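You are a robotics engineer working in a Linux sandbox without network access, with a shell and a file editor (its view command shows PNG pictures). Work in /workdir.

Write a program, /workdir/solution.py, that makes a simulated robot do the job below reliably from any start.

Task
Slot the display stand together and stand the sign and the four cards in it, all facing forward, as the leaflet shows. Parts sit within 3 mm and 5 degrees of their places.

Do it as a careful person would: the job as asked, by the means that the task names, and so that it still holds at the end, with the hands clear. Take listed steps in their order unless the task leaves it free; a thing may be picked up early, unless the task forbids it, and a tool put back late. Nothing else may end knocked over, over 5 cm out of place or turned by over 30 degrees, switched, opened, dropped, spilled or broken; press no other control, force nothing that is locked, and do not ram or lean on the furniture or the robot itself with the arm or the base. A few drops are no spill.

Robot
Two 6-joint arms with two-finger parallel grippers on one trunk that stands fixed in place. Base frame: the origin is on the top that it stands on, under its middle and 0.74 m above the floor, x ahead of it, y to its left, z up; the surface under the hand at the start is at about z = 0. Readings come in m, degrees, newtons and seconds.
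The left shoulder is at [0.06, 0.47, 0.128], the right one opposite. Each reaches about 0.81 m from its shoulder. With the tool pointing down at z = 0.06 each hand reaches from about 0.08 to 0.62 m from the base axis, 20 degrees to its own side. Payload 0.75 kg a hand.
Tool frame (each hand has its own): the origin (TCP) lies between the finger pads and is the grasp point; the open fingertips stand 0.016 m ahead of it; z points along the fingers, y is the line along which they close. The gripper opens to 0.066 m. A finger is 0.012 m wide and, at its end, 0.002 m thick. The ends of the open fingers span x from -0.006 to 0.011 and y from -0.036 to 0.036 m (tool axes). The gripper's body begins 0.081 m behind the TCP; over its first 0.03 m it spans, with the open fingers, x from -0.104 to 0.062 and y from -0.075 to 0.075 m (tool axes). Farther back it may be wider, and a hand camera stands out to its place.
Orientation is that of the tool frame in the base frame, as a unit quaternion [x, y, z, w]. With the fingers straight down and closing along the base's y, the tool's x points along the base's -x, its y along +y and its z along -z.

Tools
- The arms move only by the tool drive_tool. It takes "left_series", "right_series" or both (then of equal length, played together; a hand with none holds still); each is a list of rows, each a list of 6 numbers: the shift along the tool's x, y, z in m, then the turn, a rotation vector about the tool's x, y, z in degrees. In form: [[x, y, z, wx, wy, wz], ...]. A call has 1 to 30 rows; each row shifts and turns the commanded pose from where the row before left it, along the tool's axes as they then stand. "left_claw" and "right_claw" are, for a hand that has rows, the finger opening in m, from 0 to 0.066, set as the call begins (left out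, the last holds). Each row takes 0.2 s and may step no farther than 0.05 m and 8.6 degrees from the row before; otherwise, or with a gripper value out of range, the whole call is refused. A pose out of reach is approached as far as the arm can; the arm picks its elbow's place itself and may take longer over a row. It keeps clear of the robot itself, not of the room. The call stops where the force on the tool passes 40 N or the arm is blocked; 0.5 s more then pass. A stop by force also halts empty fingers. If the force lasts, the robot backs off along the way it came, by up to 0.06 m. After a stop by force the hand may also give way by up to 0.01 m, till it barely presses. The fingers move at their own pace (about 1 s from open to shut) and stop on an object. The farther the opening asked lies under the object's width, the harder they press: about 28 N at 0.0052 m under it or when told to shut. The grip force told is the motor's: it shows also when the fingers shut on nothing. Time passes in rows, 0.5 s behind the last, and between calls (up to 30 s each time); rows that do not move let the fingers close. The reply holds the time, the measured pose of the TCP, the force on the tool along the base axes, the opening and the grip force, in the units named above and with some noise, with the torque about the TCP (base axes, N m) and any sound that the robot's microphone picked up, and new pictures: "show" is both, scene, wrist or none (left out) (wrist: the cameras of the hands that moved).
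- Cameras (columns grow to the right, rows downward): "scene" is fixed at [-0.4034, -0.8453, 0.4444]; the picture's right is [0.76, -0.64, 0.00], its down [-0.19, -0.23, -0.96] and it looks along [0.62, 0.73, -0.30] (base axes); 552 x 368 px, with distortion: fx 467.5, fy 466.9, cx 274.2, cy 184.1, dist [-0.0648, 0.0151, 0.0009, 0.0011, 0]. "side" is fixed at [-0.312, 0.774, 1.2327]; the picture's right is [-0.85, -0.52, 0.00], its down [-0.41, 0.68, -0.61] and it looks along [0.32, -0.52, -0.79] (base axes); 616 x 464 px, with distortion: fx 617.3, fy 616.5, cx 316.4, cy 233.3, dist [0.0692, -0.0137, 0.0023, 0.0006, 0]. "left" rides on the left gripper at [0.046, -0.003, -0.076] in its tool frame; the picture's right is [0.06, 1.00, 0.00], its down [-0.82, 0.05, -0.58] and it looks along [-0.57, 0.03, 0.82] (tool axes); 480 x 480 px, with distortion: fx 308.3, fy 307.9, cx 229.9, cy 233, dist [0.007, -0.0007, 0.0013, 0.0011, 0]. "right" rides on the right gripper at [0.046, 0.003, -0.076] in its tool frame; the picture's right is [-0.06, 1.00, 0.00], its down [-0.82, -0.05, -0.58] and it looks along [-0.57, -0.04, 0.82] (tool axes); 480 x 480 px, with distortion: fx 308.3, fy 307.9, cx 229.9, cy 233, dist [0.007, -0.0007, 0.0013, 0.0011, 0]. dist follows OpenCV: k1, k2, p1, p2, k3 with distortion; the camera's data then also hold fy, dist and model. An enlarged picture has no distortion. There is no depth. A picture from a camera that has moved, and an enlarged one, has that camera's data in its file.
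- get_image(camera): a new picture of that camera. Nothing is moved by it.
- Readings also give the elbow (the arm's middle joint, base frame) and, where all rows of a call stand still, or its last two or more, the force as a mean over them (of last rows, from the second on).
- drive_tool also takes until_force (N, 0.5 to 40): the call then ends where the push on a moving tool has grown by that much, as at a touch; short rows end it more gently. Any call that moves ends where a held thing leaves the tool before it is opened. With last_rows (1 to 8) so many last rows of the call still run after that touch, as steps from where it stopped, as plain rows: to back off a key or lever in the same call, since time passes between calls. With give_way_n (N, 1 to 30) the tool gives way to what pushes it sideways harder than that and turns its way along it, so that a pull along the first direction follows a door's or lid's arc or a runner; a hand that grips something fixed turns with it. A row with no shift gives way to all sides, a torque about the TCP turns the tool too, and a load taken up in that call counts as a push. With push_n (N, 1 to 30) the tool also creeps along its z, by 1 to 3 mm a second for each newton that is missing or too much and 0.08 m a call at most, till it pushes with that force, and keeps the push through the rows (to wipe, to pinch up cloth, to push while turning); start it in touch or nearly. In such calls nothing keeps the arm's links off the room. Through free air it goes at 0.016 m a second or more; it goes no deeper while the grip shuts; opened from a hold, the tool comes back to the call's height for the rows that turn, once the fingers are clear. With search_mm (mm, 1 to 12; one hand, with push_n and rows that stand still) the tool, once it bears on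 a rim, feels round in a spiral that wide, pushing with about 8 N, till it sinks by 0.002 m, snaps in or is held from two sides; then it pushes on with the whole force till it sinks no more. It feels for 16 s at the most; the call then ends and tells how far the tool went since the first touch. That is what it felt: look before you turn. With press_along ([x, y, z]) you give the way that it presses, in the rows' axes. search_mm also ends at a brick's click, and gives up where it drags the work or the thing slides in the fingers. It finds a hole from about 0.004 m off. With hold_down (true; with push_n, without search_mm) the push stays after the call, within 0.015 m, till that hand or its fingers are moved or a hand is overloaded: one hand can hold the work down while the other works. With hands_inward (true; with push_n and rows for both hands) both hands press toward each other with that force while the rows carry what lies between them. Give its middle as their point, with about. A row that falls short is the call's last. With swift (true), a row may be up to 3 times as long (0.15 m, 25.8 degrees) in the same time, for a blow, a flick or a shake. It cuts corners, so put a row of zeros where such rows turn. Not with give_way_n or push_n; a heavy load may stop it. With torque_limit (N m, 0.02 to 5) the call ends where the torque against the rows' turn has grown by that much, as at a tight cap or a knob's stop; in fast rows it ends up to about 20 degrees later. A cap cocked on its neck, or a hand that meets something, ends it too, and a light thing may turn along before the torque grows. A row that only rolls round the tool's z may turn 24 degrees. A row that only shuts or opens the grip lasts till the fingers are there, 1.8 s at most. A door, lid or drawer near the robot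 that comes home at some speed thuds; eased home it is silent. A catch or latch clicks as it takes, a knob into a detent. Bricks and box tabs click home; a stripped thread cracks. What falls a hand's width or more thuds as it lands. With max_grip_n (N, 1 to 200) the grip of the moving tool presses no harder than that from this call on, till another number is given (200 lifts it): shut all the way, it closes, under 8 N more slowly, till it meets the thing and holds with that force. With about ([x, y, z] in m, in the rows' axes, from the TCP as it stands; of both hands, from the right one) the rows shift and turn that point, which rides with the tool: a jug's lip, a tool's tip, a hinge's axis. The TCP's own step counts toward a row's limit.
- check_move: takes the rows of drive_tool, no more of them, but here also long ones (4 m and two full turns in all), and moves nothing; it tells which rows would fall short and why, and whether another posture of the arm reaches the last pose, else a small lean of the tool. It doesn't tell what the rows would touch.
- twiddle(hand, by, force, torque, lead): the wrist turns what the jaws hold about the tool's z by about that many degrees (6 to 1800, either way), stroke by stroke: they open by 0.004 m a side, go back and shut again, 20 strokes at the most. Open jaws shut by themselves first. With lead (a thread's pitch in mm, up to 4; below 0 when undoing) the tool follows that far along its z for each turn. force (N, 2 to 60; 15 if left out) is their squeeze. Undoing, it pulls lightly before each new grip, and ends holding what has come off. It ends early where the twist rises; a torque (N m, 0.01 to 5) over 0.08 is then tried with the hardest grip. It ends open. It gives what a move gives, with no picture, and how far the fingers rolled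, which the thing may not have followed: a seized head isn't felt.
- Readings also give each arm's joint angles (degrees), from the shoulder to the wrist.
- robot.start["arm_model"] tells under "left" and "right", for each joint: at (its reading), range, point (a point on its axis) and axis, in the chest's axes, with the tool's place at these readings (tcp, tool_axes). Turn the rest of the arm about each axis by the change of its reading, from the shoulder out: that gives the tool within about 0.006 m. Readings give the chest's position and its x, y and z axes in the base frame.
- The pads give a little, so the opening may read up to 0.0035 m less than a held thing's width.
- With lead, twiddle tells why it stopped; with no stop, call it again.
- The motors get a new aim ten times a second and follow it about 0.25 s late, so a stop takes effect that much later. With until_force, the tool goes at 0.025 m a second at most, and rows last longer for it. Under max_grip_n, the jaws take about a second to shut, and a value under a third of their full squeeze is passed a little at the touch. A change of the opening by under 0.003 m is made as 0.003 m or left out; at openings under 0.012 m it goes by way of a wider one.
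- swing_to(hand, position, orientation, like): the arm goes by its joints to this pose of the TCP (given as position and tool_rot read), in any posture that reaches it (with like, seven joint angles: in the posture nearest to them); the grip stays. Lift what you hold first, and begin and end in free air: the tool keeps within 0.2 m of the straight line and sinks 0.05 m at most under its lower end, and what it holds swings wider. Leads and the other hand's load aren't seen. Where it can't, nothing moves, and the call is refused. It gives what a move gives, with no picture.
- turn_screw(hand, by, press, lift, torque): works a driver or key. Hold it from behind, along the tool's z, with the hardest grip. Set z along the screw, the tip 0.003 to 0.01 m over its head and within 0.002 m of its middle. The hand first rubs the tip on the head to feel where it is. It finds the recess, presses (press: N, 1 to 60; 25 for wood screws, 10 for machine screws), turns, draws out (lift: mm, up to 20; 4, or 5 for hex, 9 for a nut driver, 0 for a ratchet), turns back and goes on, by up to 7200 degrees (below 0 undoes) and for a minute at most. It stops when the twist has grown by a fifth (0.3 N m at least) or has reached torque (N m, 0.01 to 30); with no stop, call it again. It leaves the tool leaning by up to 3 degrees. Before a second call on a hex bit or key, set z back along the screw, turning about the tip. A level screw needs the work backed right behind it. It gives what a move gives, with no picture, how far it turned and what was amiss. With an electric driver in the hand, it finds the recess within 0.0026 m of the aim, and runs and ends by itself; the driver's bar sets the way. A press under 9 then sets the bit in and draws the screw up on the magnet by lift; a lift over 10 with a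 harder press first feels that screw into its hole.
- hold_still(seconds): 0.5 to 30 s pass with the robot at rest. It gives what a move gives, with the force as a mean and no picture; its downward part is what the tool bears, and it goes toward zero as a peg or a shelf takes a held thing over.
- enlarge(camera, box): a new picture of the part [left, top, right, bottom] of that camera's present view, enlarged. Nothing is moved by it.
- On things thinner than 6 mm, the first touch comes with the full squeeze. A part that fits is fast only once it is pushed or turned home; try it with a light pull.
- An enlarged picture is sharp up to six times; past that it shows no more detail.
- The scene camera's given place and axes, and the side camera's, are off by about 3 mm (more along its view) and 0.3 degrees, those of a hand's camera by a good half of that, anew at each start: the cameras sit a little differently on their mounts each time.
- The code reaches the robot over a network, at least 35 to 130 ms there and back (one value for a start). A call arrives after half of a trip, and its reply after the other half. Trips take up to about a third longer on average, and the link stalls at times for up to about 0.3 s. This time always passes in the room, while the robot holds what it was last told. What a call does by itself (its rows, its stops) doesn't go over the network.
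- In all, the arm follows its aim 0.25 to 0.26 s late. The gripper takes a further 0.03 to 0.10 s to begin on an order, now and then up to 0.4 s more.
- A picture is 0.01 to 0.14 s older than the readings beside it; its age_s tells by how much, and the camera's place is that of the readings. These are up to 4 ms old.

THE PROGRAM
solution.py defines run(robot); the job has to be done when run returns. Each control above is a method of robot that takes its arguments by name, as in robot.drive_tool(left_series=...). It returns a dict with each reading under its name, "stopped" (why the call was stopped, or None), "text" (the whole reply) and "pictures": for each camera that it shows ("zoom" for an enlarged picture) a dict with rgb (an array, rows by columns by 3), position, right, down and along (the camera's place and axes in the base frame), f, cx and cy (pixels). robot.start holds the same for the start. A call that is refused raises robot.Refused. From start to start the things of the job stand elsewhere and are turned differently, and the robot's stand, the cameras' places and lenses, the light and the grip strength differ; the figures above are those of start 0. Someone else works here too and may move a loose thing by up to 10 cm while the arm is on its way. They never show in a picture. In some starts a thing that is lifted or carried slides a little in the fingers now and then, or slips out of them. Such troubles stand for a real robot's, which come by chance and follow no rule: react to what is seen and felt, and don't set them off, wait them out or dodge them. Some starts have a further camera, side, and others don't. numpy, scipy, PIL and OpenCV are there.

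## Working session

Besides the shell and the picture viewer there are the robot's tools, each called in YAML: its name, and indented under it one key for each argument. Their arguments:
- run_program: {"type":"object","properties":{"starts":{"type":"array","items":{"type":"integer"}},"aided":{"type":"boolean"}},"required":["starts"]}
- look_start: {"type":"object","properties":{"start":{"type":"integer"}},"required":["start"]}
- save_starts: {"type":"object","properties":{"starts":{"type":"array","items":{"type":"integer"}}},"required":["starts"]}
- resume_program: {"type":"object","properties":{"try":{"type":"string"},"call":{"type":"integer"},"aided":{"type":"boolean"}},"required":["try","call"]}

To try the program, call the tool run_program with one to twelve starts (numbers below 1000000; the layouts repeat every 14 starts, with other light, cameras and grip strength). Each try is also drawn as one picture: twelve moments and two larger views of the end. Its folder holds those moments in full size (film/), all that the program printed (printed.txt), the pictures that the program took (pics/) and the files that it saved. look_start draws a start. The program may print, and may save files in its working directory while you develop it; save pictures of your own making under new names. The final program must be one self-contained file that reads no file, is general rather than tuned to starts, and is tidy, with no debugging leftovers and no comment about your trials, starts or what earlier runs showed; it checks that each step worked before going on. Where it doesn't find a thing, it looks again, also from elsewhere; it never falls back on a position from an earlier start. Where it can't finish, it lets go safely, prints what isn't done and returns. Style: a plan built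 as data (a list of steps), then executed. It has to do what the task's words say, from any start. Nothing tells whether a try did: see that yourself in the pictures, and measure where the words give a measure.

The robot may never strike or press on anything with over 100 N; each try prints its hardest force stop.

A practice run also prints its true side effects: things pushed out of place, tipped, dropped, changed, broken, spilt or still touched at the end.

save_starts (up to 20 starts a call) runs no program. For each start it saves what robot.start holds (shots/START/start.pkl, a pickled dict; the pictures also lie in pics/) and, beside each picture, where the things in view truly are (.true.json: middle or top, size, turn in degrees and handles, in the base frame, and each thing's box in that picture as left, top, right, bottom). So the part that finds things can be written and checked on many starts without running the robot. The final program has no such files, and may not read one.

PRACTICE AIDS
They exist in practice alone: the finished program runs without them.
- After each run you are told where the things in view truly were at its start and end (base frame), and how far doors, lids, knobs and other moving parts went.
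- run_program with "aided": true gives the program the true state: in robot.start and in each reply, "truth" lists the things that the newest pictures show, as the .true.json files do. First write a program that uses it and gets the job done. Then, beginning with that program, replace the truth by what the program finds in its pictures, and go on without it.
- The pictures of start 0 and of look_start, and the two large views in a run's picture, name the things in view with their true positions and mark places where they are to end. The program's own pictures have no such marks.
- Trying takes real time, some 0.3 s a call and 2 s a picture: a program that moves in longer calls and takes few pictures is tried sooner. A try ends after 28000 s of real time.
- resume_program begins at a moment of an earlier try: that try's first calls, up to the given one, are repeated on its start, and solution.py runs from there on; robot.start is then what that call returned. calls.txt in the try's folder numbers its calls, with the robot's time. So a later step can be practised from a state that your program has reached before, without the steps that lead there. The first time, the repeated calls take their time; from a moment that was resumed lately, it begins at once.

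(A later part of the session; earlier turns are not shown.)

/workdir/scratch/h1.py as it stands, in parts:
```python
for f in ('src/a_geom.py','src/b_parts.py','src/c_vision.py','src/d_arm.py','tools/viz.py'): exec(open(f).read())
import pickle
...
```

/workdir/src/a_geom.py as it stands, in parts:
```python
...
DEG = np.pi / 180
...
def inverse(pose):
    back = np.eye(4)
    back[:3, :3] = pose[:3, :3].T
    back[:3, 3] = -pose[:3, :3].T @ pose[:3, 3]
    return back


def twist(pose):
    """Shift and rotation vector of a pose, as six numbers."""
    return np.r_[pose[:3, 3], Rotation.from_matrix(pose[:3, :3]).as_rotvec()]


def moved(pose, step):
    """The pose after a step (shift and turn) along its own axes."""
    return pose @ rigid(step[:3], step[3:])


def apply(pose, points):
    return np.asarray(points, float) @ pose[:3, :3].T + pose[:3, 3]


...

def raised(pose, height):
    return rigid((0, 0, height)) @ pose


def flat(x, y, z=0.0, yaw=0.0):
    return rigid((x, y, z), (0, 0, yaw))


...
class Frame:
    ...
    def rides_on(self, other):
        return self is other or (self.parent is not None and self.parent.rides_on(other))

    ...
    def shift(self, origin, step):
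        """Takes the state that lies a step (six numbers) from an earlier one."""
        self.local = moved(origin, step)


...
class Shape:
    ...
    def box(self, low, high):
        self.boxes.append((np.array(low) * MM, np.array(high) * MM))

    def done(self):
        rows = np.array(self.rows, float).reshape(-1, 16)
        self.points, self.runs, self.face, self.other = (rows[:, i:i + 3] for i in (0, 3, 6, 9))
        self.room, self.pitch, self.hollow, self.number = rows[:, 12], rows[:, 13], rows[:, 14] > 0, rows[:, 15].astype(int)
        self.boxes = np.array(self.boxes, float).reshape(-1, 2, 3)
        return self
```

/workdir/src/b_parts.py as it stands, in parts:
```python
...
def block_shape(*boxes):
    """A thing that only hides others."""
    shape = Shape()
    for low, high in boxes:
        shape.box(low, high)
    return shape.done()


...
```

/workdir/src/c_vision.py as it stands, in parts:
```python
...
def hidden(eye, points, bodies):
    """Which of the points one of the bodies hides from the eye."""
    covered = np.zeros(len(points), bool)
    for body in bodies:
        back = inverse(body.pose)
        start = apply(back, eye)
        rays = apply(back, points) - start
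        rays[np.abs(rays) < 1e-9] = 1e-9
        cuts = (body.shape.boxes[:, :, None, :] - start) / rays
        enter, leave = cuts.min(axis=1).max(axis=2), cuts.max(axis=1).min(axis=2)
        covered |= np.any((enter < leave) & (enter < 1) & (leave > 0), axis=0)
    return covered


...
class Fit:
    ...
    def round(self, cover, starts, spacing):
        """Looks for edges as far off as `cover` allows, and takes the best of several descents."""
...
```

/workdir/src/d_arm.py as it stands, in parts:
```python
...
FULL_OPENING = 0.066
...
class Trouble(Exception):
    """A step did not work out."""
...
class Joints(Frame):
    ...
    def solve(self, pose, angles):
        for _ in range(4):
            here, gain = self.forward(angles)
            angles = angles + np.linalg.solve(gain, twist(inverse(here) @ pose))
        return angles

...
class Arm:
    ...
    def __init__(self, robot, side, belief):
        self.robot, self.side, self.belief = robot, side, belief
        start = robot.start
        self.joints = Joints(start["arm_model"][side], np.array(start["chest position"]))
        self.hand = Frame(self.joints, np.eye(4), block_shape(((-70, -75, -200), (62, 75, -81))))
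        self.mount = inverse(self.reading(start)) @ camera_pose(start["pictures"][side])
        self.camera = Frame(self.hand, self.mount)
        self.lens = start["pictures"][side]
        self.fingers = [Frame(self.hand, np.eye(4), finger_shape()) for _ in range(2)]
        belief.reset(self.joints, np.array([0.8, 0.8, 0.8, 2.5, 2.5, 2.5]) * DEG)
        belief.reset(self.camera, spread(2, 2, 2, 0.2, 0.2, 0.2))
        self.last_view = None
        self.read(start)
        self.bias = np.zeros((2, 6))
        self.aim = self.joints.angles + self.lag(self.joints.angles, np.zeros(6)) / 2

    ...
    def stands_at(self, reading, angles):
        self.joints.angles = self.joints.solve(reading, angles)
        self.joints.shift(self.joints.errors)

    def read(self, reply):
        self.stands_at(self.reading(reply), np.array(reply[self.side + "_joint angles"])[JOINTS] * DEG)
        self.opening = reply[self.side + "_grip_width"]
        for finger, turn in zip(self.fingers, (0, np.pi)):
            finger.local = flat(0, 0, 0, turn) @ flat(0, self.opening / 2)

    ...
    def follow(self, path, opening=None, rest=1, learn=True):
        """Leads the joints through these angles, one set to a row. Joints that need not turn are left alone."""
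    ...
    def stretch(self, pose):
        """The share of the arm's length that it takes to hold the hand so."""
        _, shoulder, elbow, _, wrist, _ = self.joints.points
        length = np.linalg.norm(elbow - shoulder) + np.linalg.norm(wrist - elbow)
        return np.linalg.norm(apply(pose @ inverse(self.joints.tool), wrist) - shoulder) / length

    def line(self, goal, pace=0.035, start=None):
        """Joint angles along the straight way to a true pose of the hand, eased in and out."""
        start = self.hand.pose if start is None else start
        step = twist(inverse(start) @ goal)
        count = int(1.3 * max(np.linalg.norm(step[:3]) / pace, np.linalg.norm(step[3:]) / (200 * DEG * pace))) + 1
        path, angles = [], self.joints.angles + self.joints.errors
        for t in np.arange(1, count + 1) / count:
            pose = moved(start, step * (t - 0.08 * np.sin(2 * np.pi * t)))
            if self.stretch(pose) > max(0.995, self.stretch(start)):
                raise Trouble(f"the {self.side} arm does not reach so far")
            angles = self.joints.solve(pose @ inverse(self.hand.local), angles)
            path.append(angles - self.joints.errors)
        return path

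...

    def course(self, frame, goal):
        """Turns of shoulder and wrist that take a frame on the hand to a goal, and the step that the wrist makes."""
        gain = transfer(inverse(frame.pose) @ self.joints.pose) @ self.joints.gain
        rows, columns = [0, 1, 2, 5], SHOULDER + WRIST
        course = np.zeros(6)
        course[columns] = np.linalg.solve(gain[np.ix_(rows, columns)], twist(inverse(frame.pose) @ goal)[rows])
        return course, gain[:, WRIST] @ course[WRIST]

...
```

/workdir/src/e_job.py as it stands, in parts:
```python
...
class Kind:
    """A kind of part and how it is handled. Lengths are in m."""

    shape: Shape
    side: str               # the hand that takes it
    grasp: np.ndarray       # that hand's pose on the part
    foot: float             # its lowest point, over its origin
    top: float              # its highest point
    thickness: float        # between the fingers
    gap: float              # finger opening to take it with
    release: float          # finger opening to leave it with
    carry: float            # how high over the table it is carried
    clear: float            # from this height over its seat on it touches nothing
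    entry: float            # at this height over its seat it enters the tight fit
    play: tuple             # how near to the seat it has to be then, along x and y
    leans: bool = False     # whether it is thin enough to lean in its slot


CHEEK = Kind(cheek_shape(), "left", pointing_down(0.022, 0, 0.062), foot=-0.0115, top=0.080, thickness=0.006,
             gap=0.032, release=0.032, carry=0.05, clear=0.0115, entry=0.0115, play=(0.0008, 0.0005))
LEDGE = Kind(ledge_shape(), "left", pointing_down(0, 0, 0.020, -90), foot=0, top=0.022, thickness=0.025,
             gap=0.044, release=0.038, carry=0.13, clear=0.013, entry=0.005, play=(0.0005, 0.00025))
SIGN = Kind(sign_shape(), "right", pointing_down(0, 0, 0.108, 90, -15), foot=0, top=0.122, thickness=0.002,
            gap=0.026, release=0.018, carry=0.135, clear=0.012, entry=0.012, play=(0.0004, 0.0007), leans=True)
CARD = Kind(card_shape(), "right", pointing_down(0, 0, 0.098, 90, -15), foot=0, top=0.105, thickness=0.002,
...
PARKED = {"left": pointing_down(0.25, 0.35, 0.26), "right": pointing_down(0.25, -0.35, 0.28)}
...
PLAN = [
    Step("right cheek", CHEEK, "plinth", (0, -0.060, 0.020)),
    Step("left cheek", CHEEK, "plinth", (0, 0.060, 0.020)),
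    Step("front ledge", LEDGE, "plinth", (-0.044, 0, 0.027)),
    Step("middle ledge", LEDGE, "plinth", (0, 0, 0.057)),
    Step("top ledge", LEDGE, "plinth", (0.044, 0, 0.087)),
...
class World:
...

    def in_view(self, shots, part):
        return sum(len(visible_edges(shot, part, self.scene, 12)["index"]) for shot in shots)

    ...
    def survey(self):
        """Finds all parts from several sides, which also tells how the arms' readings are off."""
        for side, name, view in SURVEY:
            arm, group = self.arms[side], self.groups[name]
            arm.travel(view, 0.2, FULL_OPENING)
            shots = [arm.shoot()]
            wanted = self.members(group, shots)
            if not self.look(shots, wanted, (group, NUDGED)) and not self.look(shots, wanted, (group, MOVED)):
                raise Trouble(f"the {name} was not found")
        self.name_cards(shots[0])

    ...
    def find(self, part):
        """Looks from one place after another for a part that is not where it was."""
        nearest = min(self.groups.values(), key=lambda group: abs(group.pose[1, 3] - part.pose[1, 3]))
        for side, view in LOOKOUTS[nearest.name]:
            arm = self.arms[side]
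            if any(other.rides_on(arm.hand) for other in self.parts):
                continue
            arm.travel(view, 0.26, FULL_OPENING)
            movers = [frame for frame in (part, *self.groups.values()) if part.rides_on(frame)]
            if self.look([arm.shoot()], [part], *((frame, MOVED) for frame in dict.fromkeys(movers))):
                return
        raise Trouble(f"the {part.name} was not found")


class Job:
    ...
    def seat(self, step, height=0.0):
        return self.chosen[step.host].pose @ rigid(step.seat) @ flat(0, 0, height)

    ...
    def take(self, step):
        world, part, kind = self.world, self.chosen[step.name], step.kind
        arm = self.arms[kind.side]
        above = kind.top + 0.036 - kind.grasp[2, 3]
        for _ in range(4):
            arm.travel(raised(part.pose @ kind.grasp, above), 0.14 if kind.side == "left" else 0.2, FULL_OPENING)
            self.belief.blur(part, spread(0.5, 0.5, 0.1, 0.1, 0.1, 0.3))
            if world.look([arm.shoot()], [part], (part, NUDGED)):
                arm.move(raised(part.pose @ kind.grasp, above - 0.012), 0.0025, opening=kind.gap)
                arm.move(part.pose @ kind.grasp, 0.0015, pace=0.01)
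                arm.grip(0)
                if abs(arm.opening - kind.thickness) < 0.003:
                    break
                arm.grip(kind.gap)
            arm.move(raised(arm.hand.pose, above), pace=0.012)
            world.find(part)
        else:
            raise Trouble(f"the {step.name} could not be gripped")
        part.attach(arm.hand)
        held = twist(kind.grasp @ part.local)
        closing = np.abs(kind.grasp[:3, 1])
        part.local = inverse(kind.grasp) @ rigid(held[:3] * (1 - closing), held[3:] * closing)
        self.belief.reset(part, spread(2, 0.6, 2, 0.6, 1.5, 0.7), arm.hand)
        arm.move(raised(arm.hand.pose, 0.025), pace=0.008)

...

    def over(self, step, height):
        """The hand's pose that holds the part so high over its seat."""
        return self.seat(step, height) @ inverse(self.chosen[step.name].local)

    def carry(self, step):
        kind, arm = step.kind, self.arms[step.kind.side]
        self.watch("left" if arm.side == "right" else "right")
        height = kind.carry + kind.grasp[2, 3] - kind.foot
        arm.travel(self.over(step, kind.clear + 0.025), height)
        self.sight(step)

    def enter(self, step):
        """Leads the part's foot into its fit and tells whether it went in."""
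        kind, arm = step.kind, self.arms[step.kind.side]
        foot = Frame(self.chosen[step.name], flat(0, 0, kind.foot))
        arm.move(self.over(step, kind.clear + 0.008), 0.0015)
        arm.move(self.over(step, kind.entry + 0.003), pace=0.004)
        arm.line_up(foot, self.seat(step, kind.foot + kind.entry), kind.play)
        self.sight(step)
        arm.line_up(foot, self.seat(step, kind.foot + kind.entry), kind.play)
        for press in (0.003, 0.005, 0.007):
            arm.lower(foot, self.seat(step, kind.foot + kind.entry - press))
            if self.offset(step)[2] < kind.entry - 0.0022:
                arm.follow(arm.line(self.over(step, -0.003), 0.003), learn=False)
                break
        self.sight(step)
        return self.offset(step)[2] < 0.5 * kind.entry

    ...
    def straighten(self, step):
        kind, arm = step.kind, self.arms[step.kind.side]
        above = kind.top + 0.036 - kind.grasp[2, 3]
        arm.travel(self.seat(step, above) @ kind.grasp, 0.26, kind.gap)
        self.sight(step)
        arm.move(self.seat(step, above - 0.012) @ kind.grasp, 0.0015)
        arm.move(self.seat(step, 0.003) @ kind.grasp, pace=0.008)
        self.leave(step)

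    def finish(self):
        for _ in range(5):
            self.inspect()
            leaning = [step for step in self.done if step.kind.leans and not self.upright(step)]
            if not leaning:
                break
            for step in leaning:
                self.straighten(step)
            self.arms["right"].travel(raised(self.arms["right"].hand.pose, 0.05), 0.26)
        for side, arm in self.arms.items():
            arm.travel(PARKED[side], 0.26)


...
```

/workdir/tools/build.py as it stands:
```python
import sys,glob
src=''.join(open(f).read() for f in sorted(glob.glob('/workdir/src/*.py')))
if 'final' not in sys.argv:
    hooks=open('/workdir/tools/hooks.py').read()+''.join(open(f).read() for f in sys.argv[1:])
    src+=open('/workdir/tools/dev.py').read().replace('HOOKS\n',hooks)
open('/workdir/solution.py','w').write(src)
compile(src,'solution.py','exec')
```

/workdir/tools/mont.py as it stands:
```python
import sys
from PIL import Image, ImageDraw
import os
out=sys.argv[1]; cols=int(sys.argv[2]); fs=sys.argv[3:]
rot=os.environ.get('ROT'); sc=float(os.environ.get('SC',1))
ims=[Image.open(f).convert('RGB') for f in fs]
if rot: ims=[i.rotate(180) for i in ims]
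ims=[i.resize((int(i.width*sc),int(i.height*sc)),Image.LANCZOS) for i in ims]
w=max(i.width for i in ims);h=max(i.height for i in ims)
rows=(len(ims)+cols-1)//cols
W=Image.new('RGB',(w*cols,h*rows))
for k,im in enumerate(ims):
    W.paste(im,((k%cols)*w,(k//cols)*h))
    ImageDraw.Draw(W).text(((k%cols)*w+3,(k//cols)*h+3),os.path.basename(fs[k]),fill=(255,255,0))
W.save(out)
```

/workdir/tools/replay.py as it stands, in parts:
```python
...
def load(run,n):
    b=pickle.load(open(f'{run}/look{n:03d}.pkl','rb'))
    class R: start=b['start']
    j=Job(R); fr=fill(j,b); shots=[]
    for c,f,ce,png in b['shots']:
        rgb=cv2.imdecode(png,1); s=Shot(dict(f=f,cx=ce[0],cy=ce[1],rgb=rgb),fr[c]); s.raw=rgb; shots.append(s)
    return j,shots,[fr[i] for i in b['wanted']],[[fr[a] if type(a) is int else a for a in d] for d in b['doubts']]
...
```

run_program:
  starts: [14,15,16,17]

```text
start 14: the program ran to its end; ended at 166 s after 119 calls; force stops 1, the hardest at 42 N; side effects: stand board is still touched; picture: runs/014_start14/film.png
truly, at the start (base frame, m): oak plinth middle [0.183, -0.013, 0.01], turned -104.0 degrees; stepped cheek middle [0.191, 0.271, 0.054], turned -87.0 degrees; stepped cheek middle [0.195, 0.201, 0.054], turned -87.0 degrees; slotted ledge middle [-0.019, 0.23, 0.019], turned -86.0 degrees; slotted ledge middle [0.037, 0.228, 0.019], turned -89.0 degrees; slotted ledge middle [0.093, 0.227, 0.019], turned -86.0 degrees; green stall card middle [0.077, -0.311, 0.061], turned -96.0 degrees; pink stall card middle [0.019, -0.198, 0.061], turned -96.0 degrees; purple stall card middle [0.008, -0.304, 0.061], turned -96.0 degrees; yellow stall card middle [0.089, -0.206, 0.061], turned -96.0 degrees; stall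 sign middle [0.156, -0.267, 0.069], turned -96.0 degrees; letter i type block middle [0.377, 0.495, 0.02], turned -98.0 degrees; letter b type block middle [0.377, 0.429, 0.02], turned -96.0 degrees; brass wedge middle [0.441, 0.495, 0.018], turned -95.0 degrees; lantern post middle [0.305, -0.517, 0.065], turned -90.0 degrees; lantern post middle [0.25, -0.517, 0.065], turned -90.0 degrees
truly, at the end (base frame, m): oak plinth middle [0.183, -0.013, 0.01], turned -104.0 degrees; stepped cheek middle [0.197, 0.045, 0.054], turned -104.0 degrees; stepped cheek middle [0.168, -0.072, 0.054], turned -104.0 degrees; slotted ledge middle [-0.019, 0.23, 0.019], turned -86.0 degrees; slotted ledge middle [0.037, 0.228, 0.019], turned -89.0 degrees; slotted ledge middle [0.117, 0.245, 0.019], turned -84.0 degrees; green stall card middle [0.077, -0.311, 0.061], turned -96.0 degrees; pink stall card middle [0.019, -0.198, 0.061], turned -96.0 degrees; purple stall card middle [0.008, -0.304, 0.061], turned -96.0 degrees; yellow stall card middle [0.089, -0.206, 0.061], turned -96.0 degrees; stall sign middle [0.156, -0.267, 0.069], turned -96.0 degrees; stand parts board middle [0.113, 0.232, 0.01], turned -87.0 degrees; stall card rack middle [0.085, -0.259, 0.01], turned -96.0 degrees; crescent type block middle [0.249, 0.429, 0.02], turned -86.0 degrees; letter a type block middle [0.313, 0.429, 0.02], turned -93.0 degrees; letter a type block middle [0.249, 0.495, 0.02], turned 82.0 degrees
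EXC Trouble('the left arm was stopped: stopped in row 6 (left hand): the force on the tool passed its limit at 42 N (the readings are from after the stop); the commanded pose is now the measured one')

start 15: the program ran to its end; ended at 498 s after 392 calls; force stops 0; side effects: none; picture: runs/014_start15/film.png
truly, at the start (base frame, m): oak plinth middle [0.156, -0.006, 0.01], turned -93.0 degrees; stepped cheek middle [0.212, 0.275, 0.054], turned -88.0 degrees; stepped cheek middle [0.214, 0.205, 0.054], turned -88.0 degrees; slotted ledge middle [0.001, 0.236, 0.019], turned -87.0 degrees; slotted ledge middle [0.057, 0.234, 0.019], turned -90.0 degrees; slotted ledge middle [0.113, 0.232, 0.019], turned -86.0 degrees; green stall card middle [0.072, -0.296, 0.061], turned -97.0 degrees; pink stall card middle [0.015, -0.183, 0.061], turned -97.0 degrees; purple stall card middle [0.002, -0.288, 0.061], turned -97.0 degrees; yellow stall card middle [0.084, -0.191, 0.061], turned -97.0 degrees; stall sign middle [0.151, -0.252, 0.069], turned -97.0 degrees; green t-shirt middle [0.304, -0.292, 0.023], its own corners (two of the hem, then the upper outer ends) [[0.215, -0.312, 0.002], [0.285, -0.371, 0.015], [0.359, -0.38, 0.011], [0.269, -0.191, 0.001]], the middle of its top edge [0.411, -0.325, 0.014], 24% lying open; display stand leaflet middle [0.55, -0.117, 0.133], turned -99.0 degrees; lantern post middle [0.305, -0.517, 0.065], turned -90.0 degrees; lantern post middle [0.25, -0.517, 0.065], turned -90.0 degrees; purple lantern panel middle [0.356, -0.545, 0.057], turned -90.0 degrees
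truly, at the end (base frame, m): oak plinth middle [0.156, -0.006, 0.01], turned -93.0 degrees; stepped cheek middle [0.159, 0.054, 0.054], turned -93.0 degrees; stepped cheek middle [0.154, -0.066, 0.054], turned -93.0 degrees; slotted ledge middle [0.201, -0.008, 0.098], turned -93.0 degrees; slotted ledge middle [0.156, -0.006, 0.068], turned -93.0 degrees; slotted ledge middle [0.113, -0.004, 0.038], turned -93.0 degrees; green stall card middle [0.115, 0.038, 0.09], turned -93.0 degrees; pink stall card middle [0.111, -0.044, 0.09], turned -93.0 degrees; purple stall card middle [0.158, 0.036, 0.12], turned -93.0 degrees; yellow stall card middle [0.154, -0.047, 0.12], turned -92.0 degrees; stall sign middle [0.201, -0.009, 0.158], turned -93.0 degrees; crescent type block middle [0.249, 0.429, 0.02], turned -86.0 degrees; letter a type block middle [0.313, 0.429, 0.02], turned -93.0 degrees; green t-shirt middle [0.304, -0.292, 0.023], its own corners (two of the hem, then the upper outer ends) [[0.215, -0.312, 0.002], [0.285, -0.371, 0.015], [0.359, -0.38, 0.011], [0.269, -0.191, 0.001]], the middle of its top edge [0.411, -0.325, 0.014], 24% lying open; lantern post middle [0.25, -0.517, 0.065], turned -90.0 degrees; lantern post middle [0.305, -0.517, 0.065], turned -90.0 degrees

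start 16: the program ran to its end; ended at 208 s after 151 calls; force stops 0; side effects: none; picture: runs/014_start16/film.png
truly, at the start (base frame, m): oak plinth middle [0.14, 0.015, 0.01], turned -96.0 degrees; stepped cheek middle [0.211, 0.293, 0.054], turned -86.0 degrees; stepped cheek middle [0.216, 0.223, 0.054], turned -86.0 degrees; slotted ledge middle [0.002, 0.248, 0.019], turned -85.0 degrees; slotted ledge middle [0.058, 0.247, 0.019], turned -88.0 degrees; slotted ledge middle [0.114, 0.247, 0.019], turned -85.0 degrees; green stall card middle [0.07, -0.305, 0.061], turned -92.0 degrees; pink stall card middle [0.004, -0.197, 0.061], turned -92.0 degrees; purple stall card middle [0.0, -0.303, 0.061], turned -92.0 degrees; yellow stall card middle [0.074, -0.199, 0.061], turned -92.0 degrees; stall sign middle [0.146, -0.255, 0.069], turned -92.0 degrees; green t-shirt middle [0.304, -0.292, 0.023], its own corners (two of the hem, then the upper outer ends) [[0.215, -0.312, 0.002], [0.285, -0.371, 0.015], [0.359, -0.38, 0.011], [0.269, -0.191, 0.001]], the middle of its top edge [0.411, -0.325, 0.014], 24% lying open; lantern post middle [0.305, -0.517, 0.065], turned -90.0 degrees; lantern post middle [0.25, -0.517, 0.065], turned -90.0 degrees; purple lantern panel middle [0.356, -0.545, 0.057], turned -90.0 degrees; green lantern panel middle [0.39, -0.545, 0.057], turned -90.0 degrees
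truly, at the end (base frame, m): oak plinth middle [0.14, 0.014, 0.01], turned -96.0 degrees; stepped cheek middle [0.146, 0.074, 0.054], turned -96.0 degrees; stepped cheek middle [0.134, -0.046, 0.054], turned -96.0 degrees; slotted ledge middle [-0.058, 0.244, 0.011], turned -75.0 degrees; slotted ledge middle [0.14, 0.014, 0.068], turned -96.0 degrees; slotted ledge middle [0.097, 0.019, 0.038], turned -96.0 degrees; green stall card middle [0.07, -0.305, 0.061], turned -92.0 degrees; pink stall card middle [0.004, -0.197, 0.061], turned -92.0 degrees; purple stall card middle [0.0, -0.303, 0.061], turned -92.0 degrees; yellow stall card middle [0.074, -0.199, 0.061], turned -92.0 degrees; stall sign middle [0.146, -0.255, 0.069], turned -92.0 degrees; stall card rack middle [0.074, -0.252, 0.01], turned -92.0 degrees; stand parts board middle [0.134, 0.253, 0.01], turned -86.0 degrees; green t-shirt middle [0.304, -0.292, 0.023], its own corners (two of the hem, then the upper outer ends) [[0.215, -0.312, 0.002], [0.285, -0.371, 0.015], [0.359, -0.38, 0.011], [0.269, -0.191, 0.001]], the middle of its top edge [0.411, -0.325, 0.014], 24% lying open; crescent type block middle [0.249, 0.429, 0.02], turned -86.0 degrees; letter a type block middle [0.249, 0.495, 0.02], turned 82.0 degrees
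EXC Trouble('slipped')

start 17: the program ran to its end; ended at 487 s after 378 calls; force stops 0; side effects: none; picture: runs/014_start17/film.png
truly, at the start (base frame, m): oak plinth middle [0.179, 0.002, 0.01], turned -87.0 degrees; stepped cheek middle [0.191, 0.281, 0.054], turned -86.0 degrees; stepped cheek middle [0.195, 0.211, 0.054], turned -86.0 degrees; slotted ledge middle [-0.019, 0.236, 0.019], turned -85.0 degrees; slotted ledge middle [0.038, 0.236, 0.019], turned -88.0 degrees; slotted ledge middle [0.094, 0.235, 0.019], turned -85.0 degrees; green stall card middle [0.072, -0.312, 0.061], turned -93.0 degrees; pink stall card middle [0.007, -0.202, 0.061], turned -93.0 degrees; purple stall card middle [0.002, -0.308, 0.061], turned -93.0 degrees; yellow stall card middle [0.077, -0.206, 0.061], turned -93.0 degrees; stall sign middle [0.148, -0.262, 0.069], turned -93.0 degrees; lantern post middle [0.305, -0.517, 0.065], turned -90.0 degrees; lantern post middle [0.25, -0.517, 0.065], turned -90.0 degrees; display stand leaflet middle [0.548, 0.059, 0.133], turned -90.0 degrees; purple lantern panel middle [0.356, -0.545, 0.057], turned -90.0 degrees; lantern post middle [0.305, -0.573, 0.065], turned -90.0 degrees
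truly, at the end (base frame, m): oak plinth middle [0.179, 0.002, 0.01], turned -87.0 degrees; stepped cheek middle [0.176, 0.062, 0.054], turned -87.0 degrees; stepped cheek middle [0.182, -0.058, 0.054], turned -87.0 degrees; slotted ledge middle [0.223, 0.004, 0.098], turned -87.0 degrees; slotted ledge middle [0.179, 0.002, 0.068], turned -87.0 degrees; slotted ledge middle [0.135, 0.0, 0.038], turned -87.0 degrees; green stall card middle [0.134, 0.041, 0.09], turned -87.0 degrees; pink stall card middle [0.137, -0.041, 0.09], turned -87.0 degrees; purple stall card middle [0.177, 0.043, 0.12], turned -87.0 degrees; yellow stall card middle [0.182, -0.04, 0.12], turned -87.0 degrees; stall sign middle [0.223, 0.004, 0.158], turned -87.0 degrees; crescent type block middle [0.249, 0.429, 0.02], turned -86.0 degrees; letter a type block middle [0.313, 0.429, 0.02], turned -93.0 degrees; green t-shirt middle [0.304, -0.292, 0.023], its own corners (two of the hem, then the upper outer ends) [[0.215, -0.312, 0.002], [0.285, -0.371, 0.015], [0.359, -0.38, 0.011], [0.269, -0.191, 0.001]], the middle of its top edge [0.411, -0.325, 0.014], 24% lying open; lantern post middle [0.25, -0.517, 0.065], turned -90.0 degrees; lantern post middle [0.305, -0.517, 0.065], turned -90.0 degrees
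```

```bash
cd /workdir && awk '/===== front ledge/{p=1} p' runs/014_start14/log.txt | grep -v "^ *File\|^    \|^  *~" | cut -c1-210 | head -50; echo; tail -32 runs/014_start16/log.txt | grep -v "^ *File\|^    " | cut -c1-200; for s in 15 17; do grep -h "leans\|straighten\|enter False\|FAIL\|WIDE" runs/014_start$s/log.txt | cut -c1-170; done
```

```text
[114] ===== front ledge
[116]   move left [99.0, 227.7, 66.2] err [-1.1, -1.8, 0.6, -0.0, 0.1, 0.7]
[117] look22 OK 1.7s z2=42 WIDE plin:77/58 chee:58/21 chee:66/54 *ledg:54/194 ledg:80/118 mv [24.6, 0.8, 0.7, 0.1, 0.1, 1.4]
[118]   move left [123.6, 231.0, 54.3] err [-0.5, -1.6, -0.1, 0.2, 0.3, -0.3]
[119] STOPPED stopped in row 6 (left hand): the force on the tool passed its limit at 42 N (the readings are from after the stop); the commanded pose is now the measured one
[119] Traceback (most recent call last):
<run_path>.Trouble: the left arm was stopped: stopped in row 6 (left hand): the force on the tool passed its limit at 42 N (the readings are from after the stop); the commanded pose is now the measured one

[119] left errors [ 0.66  0.33  0.21 -1.10 -1.84 -4.06] mount [ 1.86 -1.47 -1.76 -0.20 -0.06 -0.01] bias [-0.41  0.01  0.30  0.19 -0.12 -0.27 -0.00 -0.27  0.57  0.03 -0.16 -0.27]
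[119] right errors [-1.61 -0.14  0.23  4.72 -0.00 -3.31] mount [ 0.06 -0.47 -0.64 -0.21  0.19  0.10] bias [-0.16  0.06 -0.40  0.20 -0.19 -0.32 -0.16  0.16  0.34  0.19 -0.10 -0.16]

<run_path>.Slipped: the left arm was stopped: stopped in row 4 (left hand): the held thing left the tool; the commanded pose is now the measured one

During handling of the above exception, another exception occurred:

Traceback (most recent call last):
<run_path>.Trouble: slipped

[151] left errors [ 1.68  0.04 -0.42 -2.03 -1.83  3.01] mount [-0.42 -1.27  0.85  0.14 -0.04 -0.02] bias [-0.36  0.24 -0.39  0.55  0.07 -0.60 -0.18  0.22 -0.01  0.49  0.31 -0.51]
[151] right errors [-1.67  0.11 -0.06  1.94  2.67  1.96] mount [ 0.84  2.44  1.62 -0.14 -0.04 -0.02] bias [-0.31 -0.10  0.25  0.46 -0.03 -0.63 -0.06 -0.09  0.27  0.12 -0.10 -0.23]
[93] look20 OK 0.8s z2=8 WIDE *plin:76/109 chee:72/103 chee:51/15 *ledg:72/341 yell:84/46 mv [-0.3, -0.8, 0.8, -3.3, 0.0, -0.1]
[197] look35 OK 1.6s z2=7 WIDE plin:60/38 chee:79/45 chee:67/70 ledg:67/113 *ledg:69/205 ledg:64/189 *sign:76/191 mv [0.2, 0.4, -0.3, -0.1, 0.0, 0.1]
[281] look45 OK 0.9s z2=3 WIDE plin:65/20 chee:77/69 *ledg:66/148 ledg:78/123 ledg:79/69 *yell:91/142 mv [0.4, -1.0, 0.2, -0.5, -0.2, -0.1]
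[347] look53 OK 1.4s z2=1 WIDE plin:75/51 chee:61/14 chee:66/10 ledg:74/57 ledg:72/13 *pink:80/39 mv [-2.8, 0.4, -0.1, 0.0, -0.0, 0.3]
[372] look55 OK 0.7s z2=4 WIDE plin:77/51 chee:72/74 *ledg:86/135 ledg:66/81 ledg:56/10 *pink:80/132 mv [-0.1, -0.1, -0.4, -0.0, 0.0, 0.1]
[388]   leans {'sign': 0.1, 'purple card': -0.2, 'yellow card': 0.0, 'green card': -0.2, 'pink card': -0.2}
[196] look38 OK 1.2s z2=9 WIDE plin:50/19 chee:61/9 chee:57/23 ledg:62/40 ledg:46/27 yell:55/20 gree:84/33 pink:53/23 *purp:72/50 mv [-0.7, 0.2, 1.5, 0.2, -0.9, -0.5]
[229] look41 OK 0.8s z2=17 WIDE plin:65/34 chee:85/56 chee:71/104 ledg:62/196 *ledg:61/221 ledg:76/121 *purp:85/113 mv [-0.8, -1.8, 0.5, -0.9, 0.8, 0.1]
[303] look50 OK 1.3s z2=17 WIDE plin:61/90 chee:68/43 chee:70/110 *ledg:52/210 ledg:61/137 ledg:75/25 *gree:78/130 mv [-0.4, 4.9, -6.8, 2.0, -0.0, -0.0]
[318]   enter False
[326] look52 OK 0.9s z2=11 WIDE plin:59/87 chee:72/43 chee:65/114 *ledg:57/226 ledg:65/142 ledg:80/23 *gree:85/117 mv [0.2, -2.0, 0.8, -1.0, -0.2, -0.3]
[374]   leans {'sign': 0.2, 'purple card': 0.1, 'yellow card': 0.1, 'green card': 1.3, 'pink card': -0.9}
```

View /workdir/runs/014_start16/film.png

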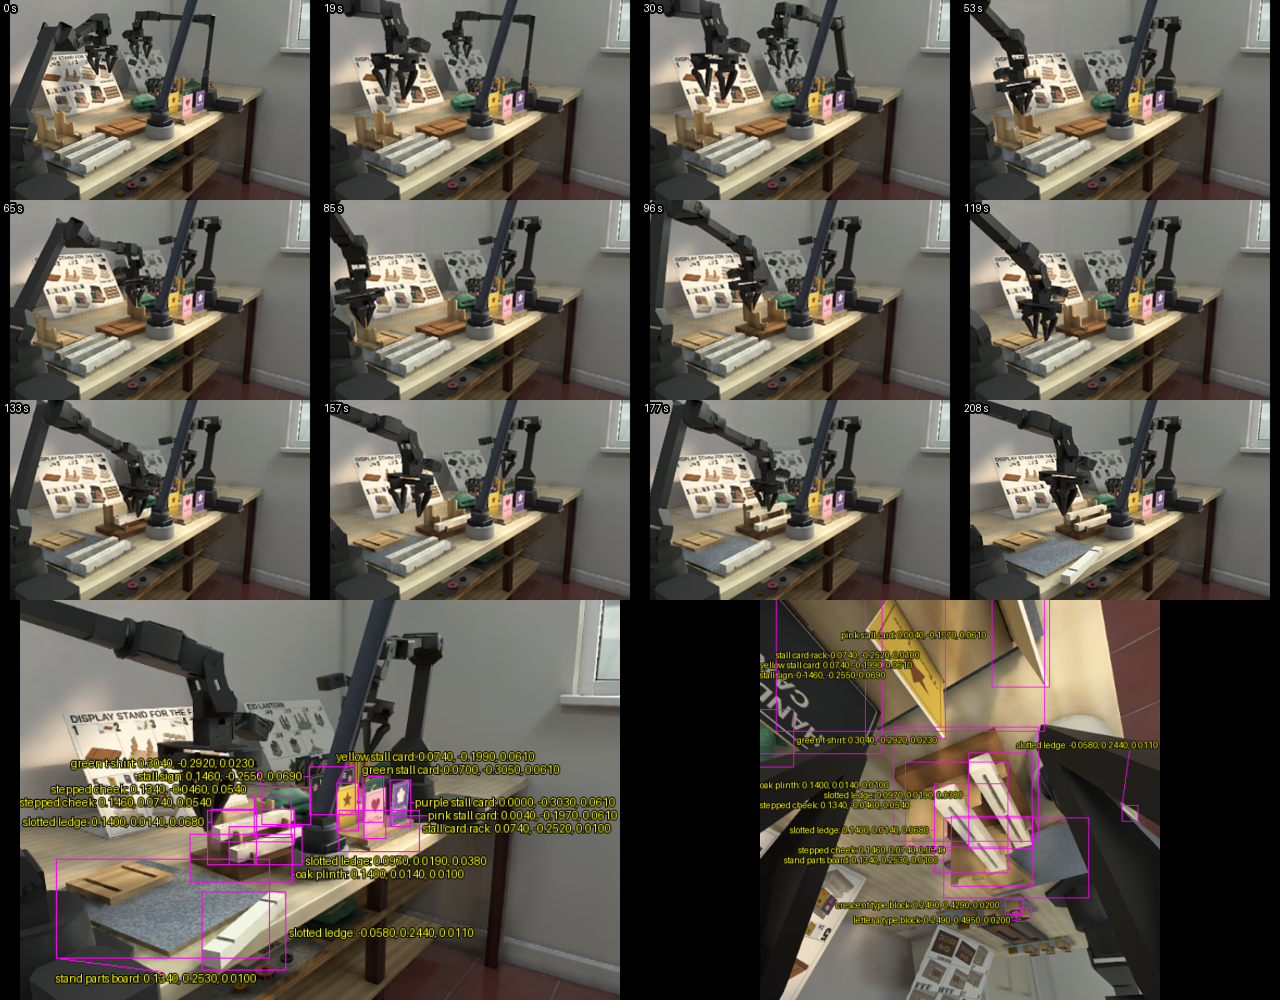

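```bash
cd /workdir && ls runs/014_start14/film; python3 tools/mont.py /tmp/m.jpg 3 runs/014_start14/look004.jpg runs/014_start14/look022.jpg runs/014_start14/look003.jpg; tail -40 runs/014_start16/log.txt | head -12 | cut -c1-160; tail -5 runs/014_start16/calls.txt; grep -c look runs/014_start14/log.txt; grep "enter\|FAIL\|=====" runs/014_start14/log.txt | cut -c1-100; python3 -c "
import pickle
b=pickle.load(open('/workdir/shots/0/start.pkl','rb'))
for s in ('left','right'):
    m=b['arm_model'][s]; print(m['range'], m['point'], m['axis'], m['at'], m['tcp'])
"
```

```text
00_0s.png
01_11s.png
02_27s.png
03_43s.png
04_62s.png
05_72s.png
06_88s.png
07_98s.png
08_116s.png
09_131s.png
10_155s.png
11_166s.png
[148]   move left [6.0, 250.9, 28.2] err [0.1, 1.1, 0.5, -0.3, 0.2, -0.1]
[149]   grip 0 0.0243 32.7
[150]   move left [6.3, 251.2, 52.6] err [0.6, -1.0, 1.6, -0.2, 0.4, 0.3]
[151] STOPPED stopped in row 4 (left hand): the held thing left the tool; the commanded pose is now the measured one
[151] Traceback (most recent call last):
  File "solution.py", line 1076, in do
    self.carry(step)
    ~~~~~~~~~~^^^^^^
  File "solution.py", line 1025, in carry
    arm.travel(self.over(step, kind.clear + 0.025), height)
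    ~~~~~~~~~~^^^^^^^^^^^^^^^^^^^^^^^^^^^^^^^^^^^^^^^^^^^^^
  File "solution.py", line 730, in travel
147 201.6 s drive_tool
148 202.6 s drive_tool
149 204.2 s drive_tool
150 206.1 s drive_tool
151 208.1 s drive_tool
22
[14] ===== right cheek
[49]   enter False
[60]   enter True
[64] ===== left cheek
[93]   enter False
[110]   enter True
[114] ===== front ledge
[[-175.0, 175.0], [-104.0, 70.0], [0.0, 0.0], [2.0, 178.0], [-175.0, 175.0], [-105.0, 126.0], [-175.0, 175.0]] [[0.06, 0.47, -0.048], [0.06, 0.47, 0.0], [0.06, 0.47, 0.0], [0.0989, 0.4699, 0.3034], [0.2981, 0.4693, 0.2853], [0.3977, 0.4691, 0.2763], [0.3966, 0.4692, 0.1715]] [[0.0, 0.0, -1.0], [0.0027, 1.0, 0.0], [0.0, 0.0, 0.0], [0.0027, 1.0, 0.0], [-0.9959, 0.0027, 0.0904], [0.0029, 1.0, 0.0015], [0.0105, -0.0015, 0.9999]] [0.16, -3.92, 0.0, 99.11, -0.09, 85.41, 0.12] [0.3956, 0.4694, 0.0765]
[[-175.0, 175.0], [-104.0, 70.0], [0.0, 0.0], [2.0, 178.0], [-175.0, 175.0], [-105.0, 126.0], [-175.0, 175.0]] [[0.06, -0.47, -0.048], [0.06, -0.47, 0.0], [0.06, -0.47, 0.0], [0.0507, -0.47, 0.3057], [0.2393, -0.4705, 0.3724], [0.3336, -0.4708, 0.4057], [0.3328, -0.471, 0.301]] [[0.0, 0.0, 1.0], [0.0029, 1.0, 0.0], [0.0, 0.0, 0.0], [0.0029, 1.0, 0.0], [0.9429, -0.0027, 0.3332], [0.0037, 1.0, -0.0024], [-0.0075, -0.0023, -1.0]] [-0.16, -12.97, 0.0, 83.5, -0.14, 109.89, -0.11] [0.3321, -0.4713, 0.206]
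```

View /tmp/m.jpg

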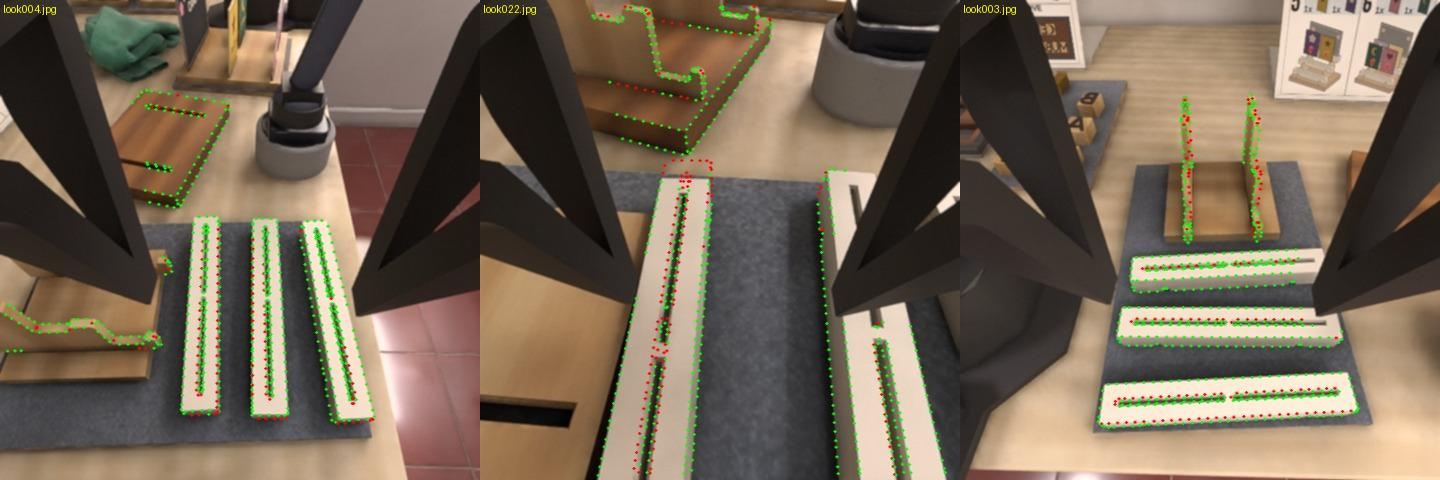

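```bash
cd /workdir && python3 - <<'E'
p='src/a_geom.py'; s=open(p).read()
s=s.replace('''def raised(pose, height):''','''def between(start, goal, share):
    return moved(start, twist(inverse(start) @ goal) * share)


def distance(start, goal):
    """The length of the way between two poses; a turn of 1 degree counts as 4 mm."""
    step = twist(inverse(start) @ goal)
    return max(np.linalg.norm(step[:3]), np.linalg.norm(step[3:]) * 0.004 / DEG)


def crossings(boxes, starts, rays):
    """After how many of its lengths each ray enters and leaves each box."""
    cuts = (boxes[:, :, None, :] - starts) / np.where(np.abs(rays) < 1e-9, 1e-9, rays)
    return cuts.min(axis=1).max(axis=2), cuts.max(axis=1).min(axis=2)


def raised(pose, height):''')
s=s.replace('''        self.boxes = np.array(self.boxes, float).reshape(-1, 2, 3)
        return self''','''        self.boxes = np.array(self.boxes, float).reshape(-1, 2, 3)
        tops = [np.stack(np.meshgrid(*(np.linspace(a, b, int((b - a) / 0.005) + 2) for a, b in zip(low[:2], high)), high[2]), -1)
                for low, high in self.boxes]
        self.hull = np.concatenate([self.points[::4], *(top.reshape(-1, 3) for top in tops)])
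        return self''')
open(p,'w').write(s)

p='src/c_vision.py'; s=open(p).read()
s=s.replace('''        rays = apply(back, points) - start
        rays[np.abs(rays) < 1e-9] = 1e-9
        cuts = (body.shape.boxes[:, :, None, :] - start) / rays
        enter, leave = cuts.min(axis=1).max(axis=2), cuts.max(axis=1).min(axis=2)
''','''        enter, leave = crossings(body.shape.boxes, start, apply(back, points) - start)
''')
open(p,'w').write(s)

p='src/d_arm.py'; s=open(p).read()
a=s.index("    def line(self"); b=s.index("    def course(self")
s=s[:a]+'''    def path(self, poses, pace):
        """Joint angles that lead the true hand through these poses, eased in and out."""
        poses = [self.hand.pose, *poses]
        marks = np.cumsum([0, *(distance(a, b) + 1e-9 for a, b in zip(poses, poses[1:]))])
        count = int(1.3 * marks[-1] / pace) + 1
        path, angles = [], self.joints.angles + self.joints.errors
        for t in np.arange(1, count + 1) / count:
            place = np.interp((t - 0.08 * np.sin(2 * np.pi * t)) * marks[-1], marks, range(len(poses)))
            leg = min(int(place), len(poses) - 2)
            pose = between(poses[leg], poses[leg + 1], place - leg)
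            if self.stretch(pose) > max(0.995, self.stretch(poses[0])):
                raise Trouble(f"the {self.side} arm does not reach so far")
            angles = self.joints.solve(pose @ inverse(self.hand.local), angles)
            path.append(angles - self.joints.errors)
        return path

    def move(self, goal, within=None, pace=0.035, opening=None, via=()):
        """Takes the hand to a pose and, if asked, corrects till it is so near to it."""
        self.follow(self.path([*via, goal], pace), opening, rest=2)
        for _ in range(4):
            if within is None or np.linalg.norm(twist(inverse(self.hand.pose) @ goal) * [1, 1, 1, 0.1, 0.1, 0.1]) < within:
                break
            self.follow(self.path([goal], pace))

'''+s[b:]
s=s.replace("block_shape(((-70, -75, -200), (62, 75, -81)))","block_shape(((-104, -75, -200), (62, 75, -81)))")
open(p,'w').write(s)

p='src/e_job.py'; s=open(p).read()
s=s.replace("    carry: float            # how high over the table it is carried\n","").replace(" carry=0.05,","").replace(" carry=0.13,","").replace(" carry=0.135,","")
s=s.replace('''    def in_view(self''','''    def headroom(self, arm, pose, margin):
        """How far the hand, with what it holds, has to be raised from a pose to pass over the things below."""
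        things = [body for body in self.scene if not any(body.rides_on(each.hand) for each in self.arms.values())]
        points = np.concatenate([apply(body.pose, body.shape.hull) for body in things])
        points = points[np.linalg.norm(points[:, :2] - pose[:2, 3], axis=1) < 0.2]
        lifts = [0.0]
        for body in (body for body in self.scene if body.rides_on(arm.hand)):
            there = pose @ inverse(arm.hand.pose) @ body.pose
            boxes = body.shape.boxes + np.array([[-margin], [margin]])
            enter, leave = crossings(boxes, apply(inverse(there), points), -there[2, :3])
            floor = there[2, 3] + np.min(boxes * there[2, :3], axis=1).sum(axis=1).min()
            lifts += [leave[enter < leave].max(initial=-1), -floor]
        return max(lifts)

    def travel(self, arm, goal, height=0.0, opening=None):
        """Takes a hand to a pose: at this height at least, and else as low as the things on the way allow."""
        start = arm.hand.pose
        poses = [between(start, goal, share) for share in np.linspace(0, 1, int(distance(start, goal) / 0.012) + 2)]
        places = np.array([pose[:3, 3] for pose in poses])
        lifts = np.array([self.headroom(arm, raised(pose, -0.008), 0.010) for pose in poses])
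        gaps = np.linalg.norm(places[:, None, :2] - places[:, :2], axis=2)
        levels = np.maximum(np.max(places[:, 2] + lifts - gaps, axis=1), height)
        arm.move(goal, opening=opening, via=[raised(pose, level - pose[2, 3]) for pose, level in zip(poses, levels)])

    def in_view(self''')
s=s.replace("arm.travel(view, 0.2, FULL_OPENING)\n            shots","self.travel(arm, view, 0.2, FULL_OPENING)\n            shots")
s=s.replace("arm.travel(view, 0.26, FULL_OPENING)","self.travel(arm, view, 0.26, FULL_OPENING)")
s=s.replace("            arm.travel(view, 0.2, FULL_OPENING)","            self.world.travel(arm, view, 0.2, FULL_OPENING)")
s=s.replace("arm.travel(raised(part.pose @ kind.grasp, above), 0.14","world.travel(arm, raised(part.pose @ kind.grasp, above), 0.14")
s=s.replace('''    def over(self, step, height):
        """The hand's pose that holds the part so high over its seat."""
        return self.seat(step, height) @ inverse(self.chosen[step.name].local)''','''    def over(self, step, height, ahead=0.0, aside=0.0):
        """The hand's pose that holds the part so far over, in front of and beside its seat."""
        return self.seat(step, height) @ flat(-ahead, aside) @ inverse(self.chosen[step.name].local)''')
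s=s.replace('''        height = kind.carry + kind.grasp[2, 3] - kind.foot
        arm.travel(self.over(step, kind.clear + 0.025), height)
''','''        self.world.travel(arm, self.over(step, kind.clear + 0.023, 0.012, 0.006 if arm.side == "left" else -0.006))
''')
s=s.replace("arm.move(self.over(step, kind.clear + 0.008), 0.0015)","arm.move(self.over(step, kind.clear + 0.008, 0.001), 0.0015)")
s=s.replace("arm.follow(arm.line(self.over(step, -0.003), 0.003), learn=False)","arm.follow(arm.path([self.over(step, -0.003)], 0.003), learn=False)")
s=s.replace("arm.travel(self.seat(step, above) @ kind.grasp, 0.26, kind.gap)","self.world.travel(arm, self.seat(step, above) @ kind.grasp, 0.2, kind.gap)")
s=s.replace('''            self.arms["right"].travel(raised(self.arms["right"].hand.pose, 0.05), 0.26)\n''','')
s=s.replace("arm.travel(PARKED[side], 0.26)","self.world.travel(arm, PARKED[side], 0.26)")
open(p,'w').write(s)
E
python3 tools/build.py; cat > scratch/t1.py <<'E'
exec(open('/workdir/tools/replay.py').read())
for n in (24,33,41,47,54):
    j,shots,wanted,d=load('runs/014_start15',n); w=j.world
    name=list(j.chosen)[-1]; step=[s for s in PLAN if s.name==name][0]; kind=step.kind; part=j.chosen[name]; arm=j.arms[kind.side]
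    if part.parent is arm.hand: print(n,'held',name); continue
    def move(goal,opening=None,via=(),**k):
        print(name,[np.round(p[:3,3]*1000).astype(int).tolist() for p in via[::3]], goal[:3,3]*1000, len(arm.path([*via,goal],0.035)), max(arm.stretch(p) for p in via))
    arm.move=move
    g=raised(part.pose@kind.grasp,0.025); arm.stands_at(g,arm.joints.angles); arm.joints.errors*=0; arm.joints.shift(arm.joints.errors); part.parent=arm.hand; part.local=inverse(kind.grasp)
    t=time.time(); w.travel(arm,j.over(step, kind.clear + 0.023, 0.012, 0.006 if arm.side == "left" else -0.006)); print(time.time()-t)
E
grep -A2 "=====" runs/014_start15/log.txt | grep look | cut -c1-20 | tr '\n' ' '; sed -i 's/for n in (24,33,41,47,54)/for n in [int(x) for x in sys.argv[1:]]/' scratch/t1.py; python3 scratch/t1.py $(grep -A2 "=====" runs/014_start15/log.txt | grep -o "look[0-9]*" | sed 's/look//' | head -10)
```

```text
[16] look8 OK 0.7s z [42] look13 OK 0.4s  [70] look18 OK 0.9s  [110] look23 OK 1.0s [141] look28 OK 1.0s [172] look33 OK 1.2s [221] look38 OK 1.4s [257] look43 OK 1.0s [304] look48 OK 0.7s [347] look53 OK 1.4s [388] look58 OK 0.4s right cheek [[234, 204, 110], [224, 170, 110], [215, 135, 110], [205, 100, 111], [196, 66, 112], [186, 31, 113], [177, -4, 114], [168, -39, 116]] [161.23 -61.73 116.50] 11 0.9457227470041291
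0.17678165435791016
left cheek [[231, 274, 110], [220, 240, 110], [210, 206, 110], [200, 172, 120], [189, 138, 120], [179, 104, 114], [169, 70, 116]] [ 165.41   58.64  116.48] 9 0.7664390737393094
0.17648530006408691
front ledge [[110, 231, 56], [108, 197, 58], [106, 162, 92], [104, 128, 104], [102, 93, 91], [100, 59, 106], [98, 25, 95]] [ 96.89   1.66  82.98] 11 0.8162130900154593
0.1542823314666748
middle ledge [[54, 233, 53], [66, 201, 62], [78, 169, 71], [90, 137, 83], [101, 106, 92], [113, 74, 115], [125, 42, 136], [137, 10, 113]] [140.98  -0.55 112.99] 11 0.8448100419365516
0.15689539909362793
top ledge [[-2, 235, 53], [19, 208, 63], [40, 182, 73], [61, 156, 83], [81, 129, 93], [102, 103, 115], [123, 77, 126], [144, 50, 136], [165, 24, 134], [185, -2, 143]] [185.48  -2.40 143.00] 13 0.8809609283065357
0.16360926628112793
sign [[179, -8, 253], [181, -10, 250], [183, -12, 247]] [184.31 -13.88 240.15] 7 0.953147682093274
0.029548168182373047
purple card [[16, 189, 198], [37, 163, 199], [58, 136, 199], [80, 109, 199], [101, 82, 200], [122, 55, 200], [143, 29, 200]] [ 143.49   28.51  200.23] 8 1.2336343652845232
0.03991818428039551
yellow card [[15, 190, 199], [32, 158, 199], [48, 126, 199], [64, 94, 199], [80, 63, 199], [97, 31, 200], [113, -1, 200], [129, -33, 200]] [139.95 -53.75 200.28] 11 1.2342508503275254
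0.07661247253417969
green card [[15, 189, 200], [31, 160, 194], [47, 130, 189], [62, 100, 183], [78, 70, 178], [94, 40, 172]] [  99.18   30.09  170.21] 7 1.2338414321237847
0.05492138862609863
pink card [[16, 189, 200], [27, 156, 196], [38, 123, 192], [48, 90, 188], [59, 57, 184], [70, 25, 180], [81, -8, 176], [92, -41, 172]] [ 95.86 -52.16 170.24] 10 1.2333698977275978
0.05310678482055664
```

```bash
cd /workdir && cat > scratch/t2.py <<'E'
exec(open('/workdir/tools/replay.py').read())
j,shots,wanted,d=load('runs/014_start15',38); w=j.world
for k,p in j.chosen.items(): print(k,p.name,p.pose[:3,3]*1000,p.parent and p.parent.name)
print([ (p.name,p.pose[:3,3]*1000) for p in wanted], j.arms['right'].hand.pose[:3,3])
E
python3 scratch/t2.py; sed -n '/===== purple/,+3p' runs/014_start15/log.txt | cut -c1-200
```

```text
plinth plinth [153.72  -7.01  -0.01] None
right cheek cheek [151.18 -66.94  20.17] plinth
left cheek cheek [ 156.66   52.87   19.97] plinth
front ledge ledge [110.19  -5.28  27.24] plinth
middle ledge ledge [154.18  -7.16  57.29] plinth
top ledge ledge [198.04  -8.84  87.32] plinth
sign sign [198.48  -9.37  97.13] ledge
purple card purple card [   0.81 -288.26    8.03] rack
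[('purple card', array([   0.81, -288.26,    8.03]))] [ 0.02  0.19  0.20]
[218] ===== purple card
[220]   move right [-2.6, -287.9, 149.0] err [-0.5, 0.5, 1.0, -0.0, 0.1, 0.1]
[221] look38 OK 1.4s z2=6 plin:64/26 chee:60/17 chee:58/23 ledg:76/49 ledg:70/42 ledg:72/12 yell:82/18 gree:88/28 pink:86/24 *purp:95/40 mv [0.0, -1.3, 0.1, 0.0, -0.4, -0.1]
[222]   move right [-2.6, -288.5, 137.3] err [0.3, 0.9, -0.7, 0.1, 0.1, -0.2]
```

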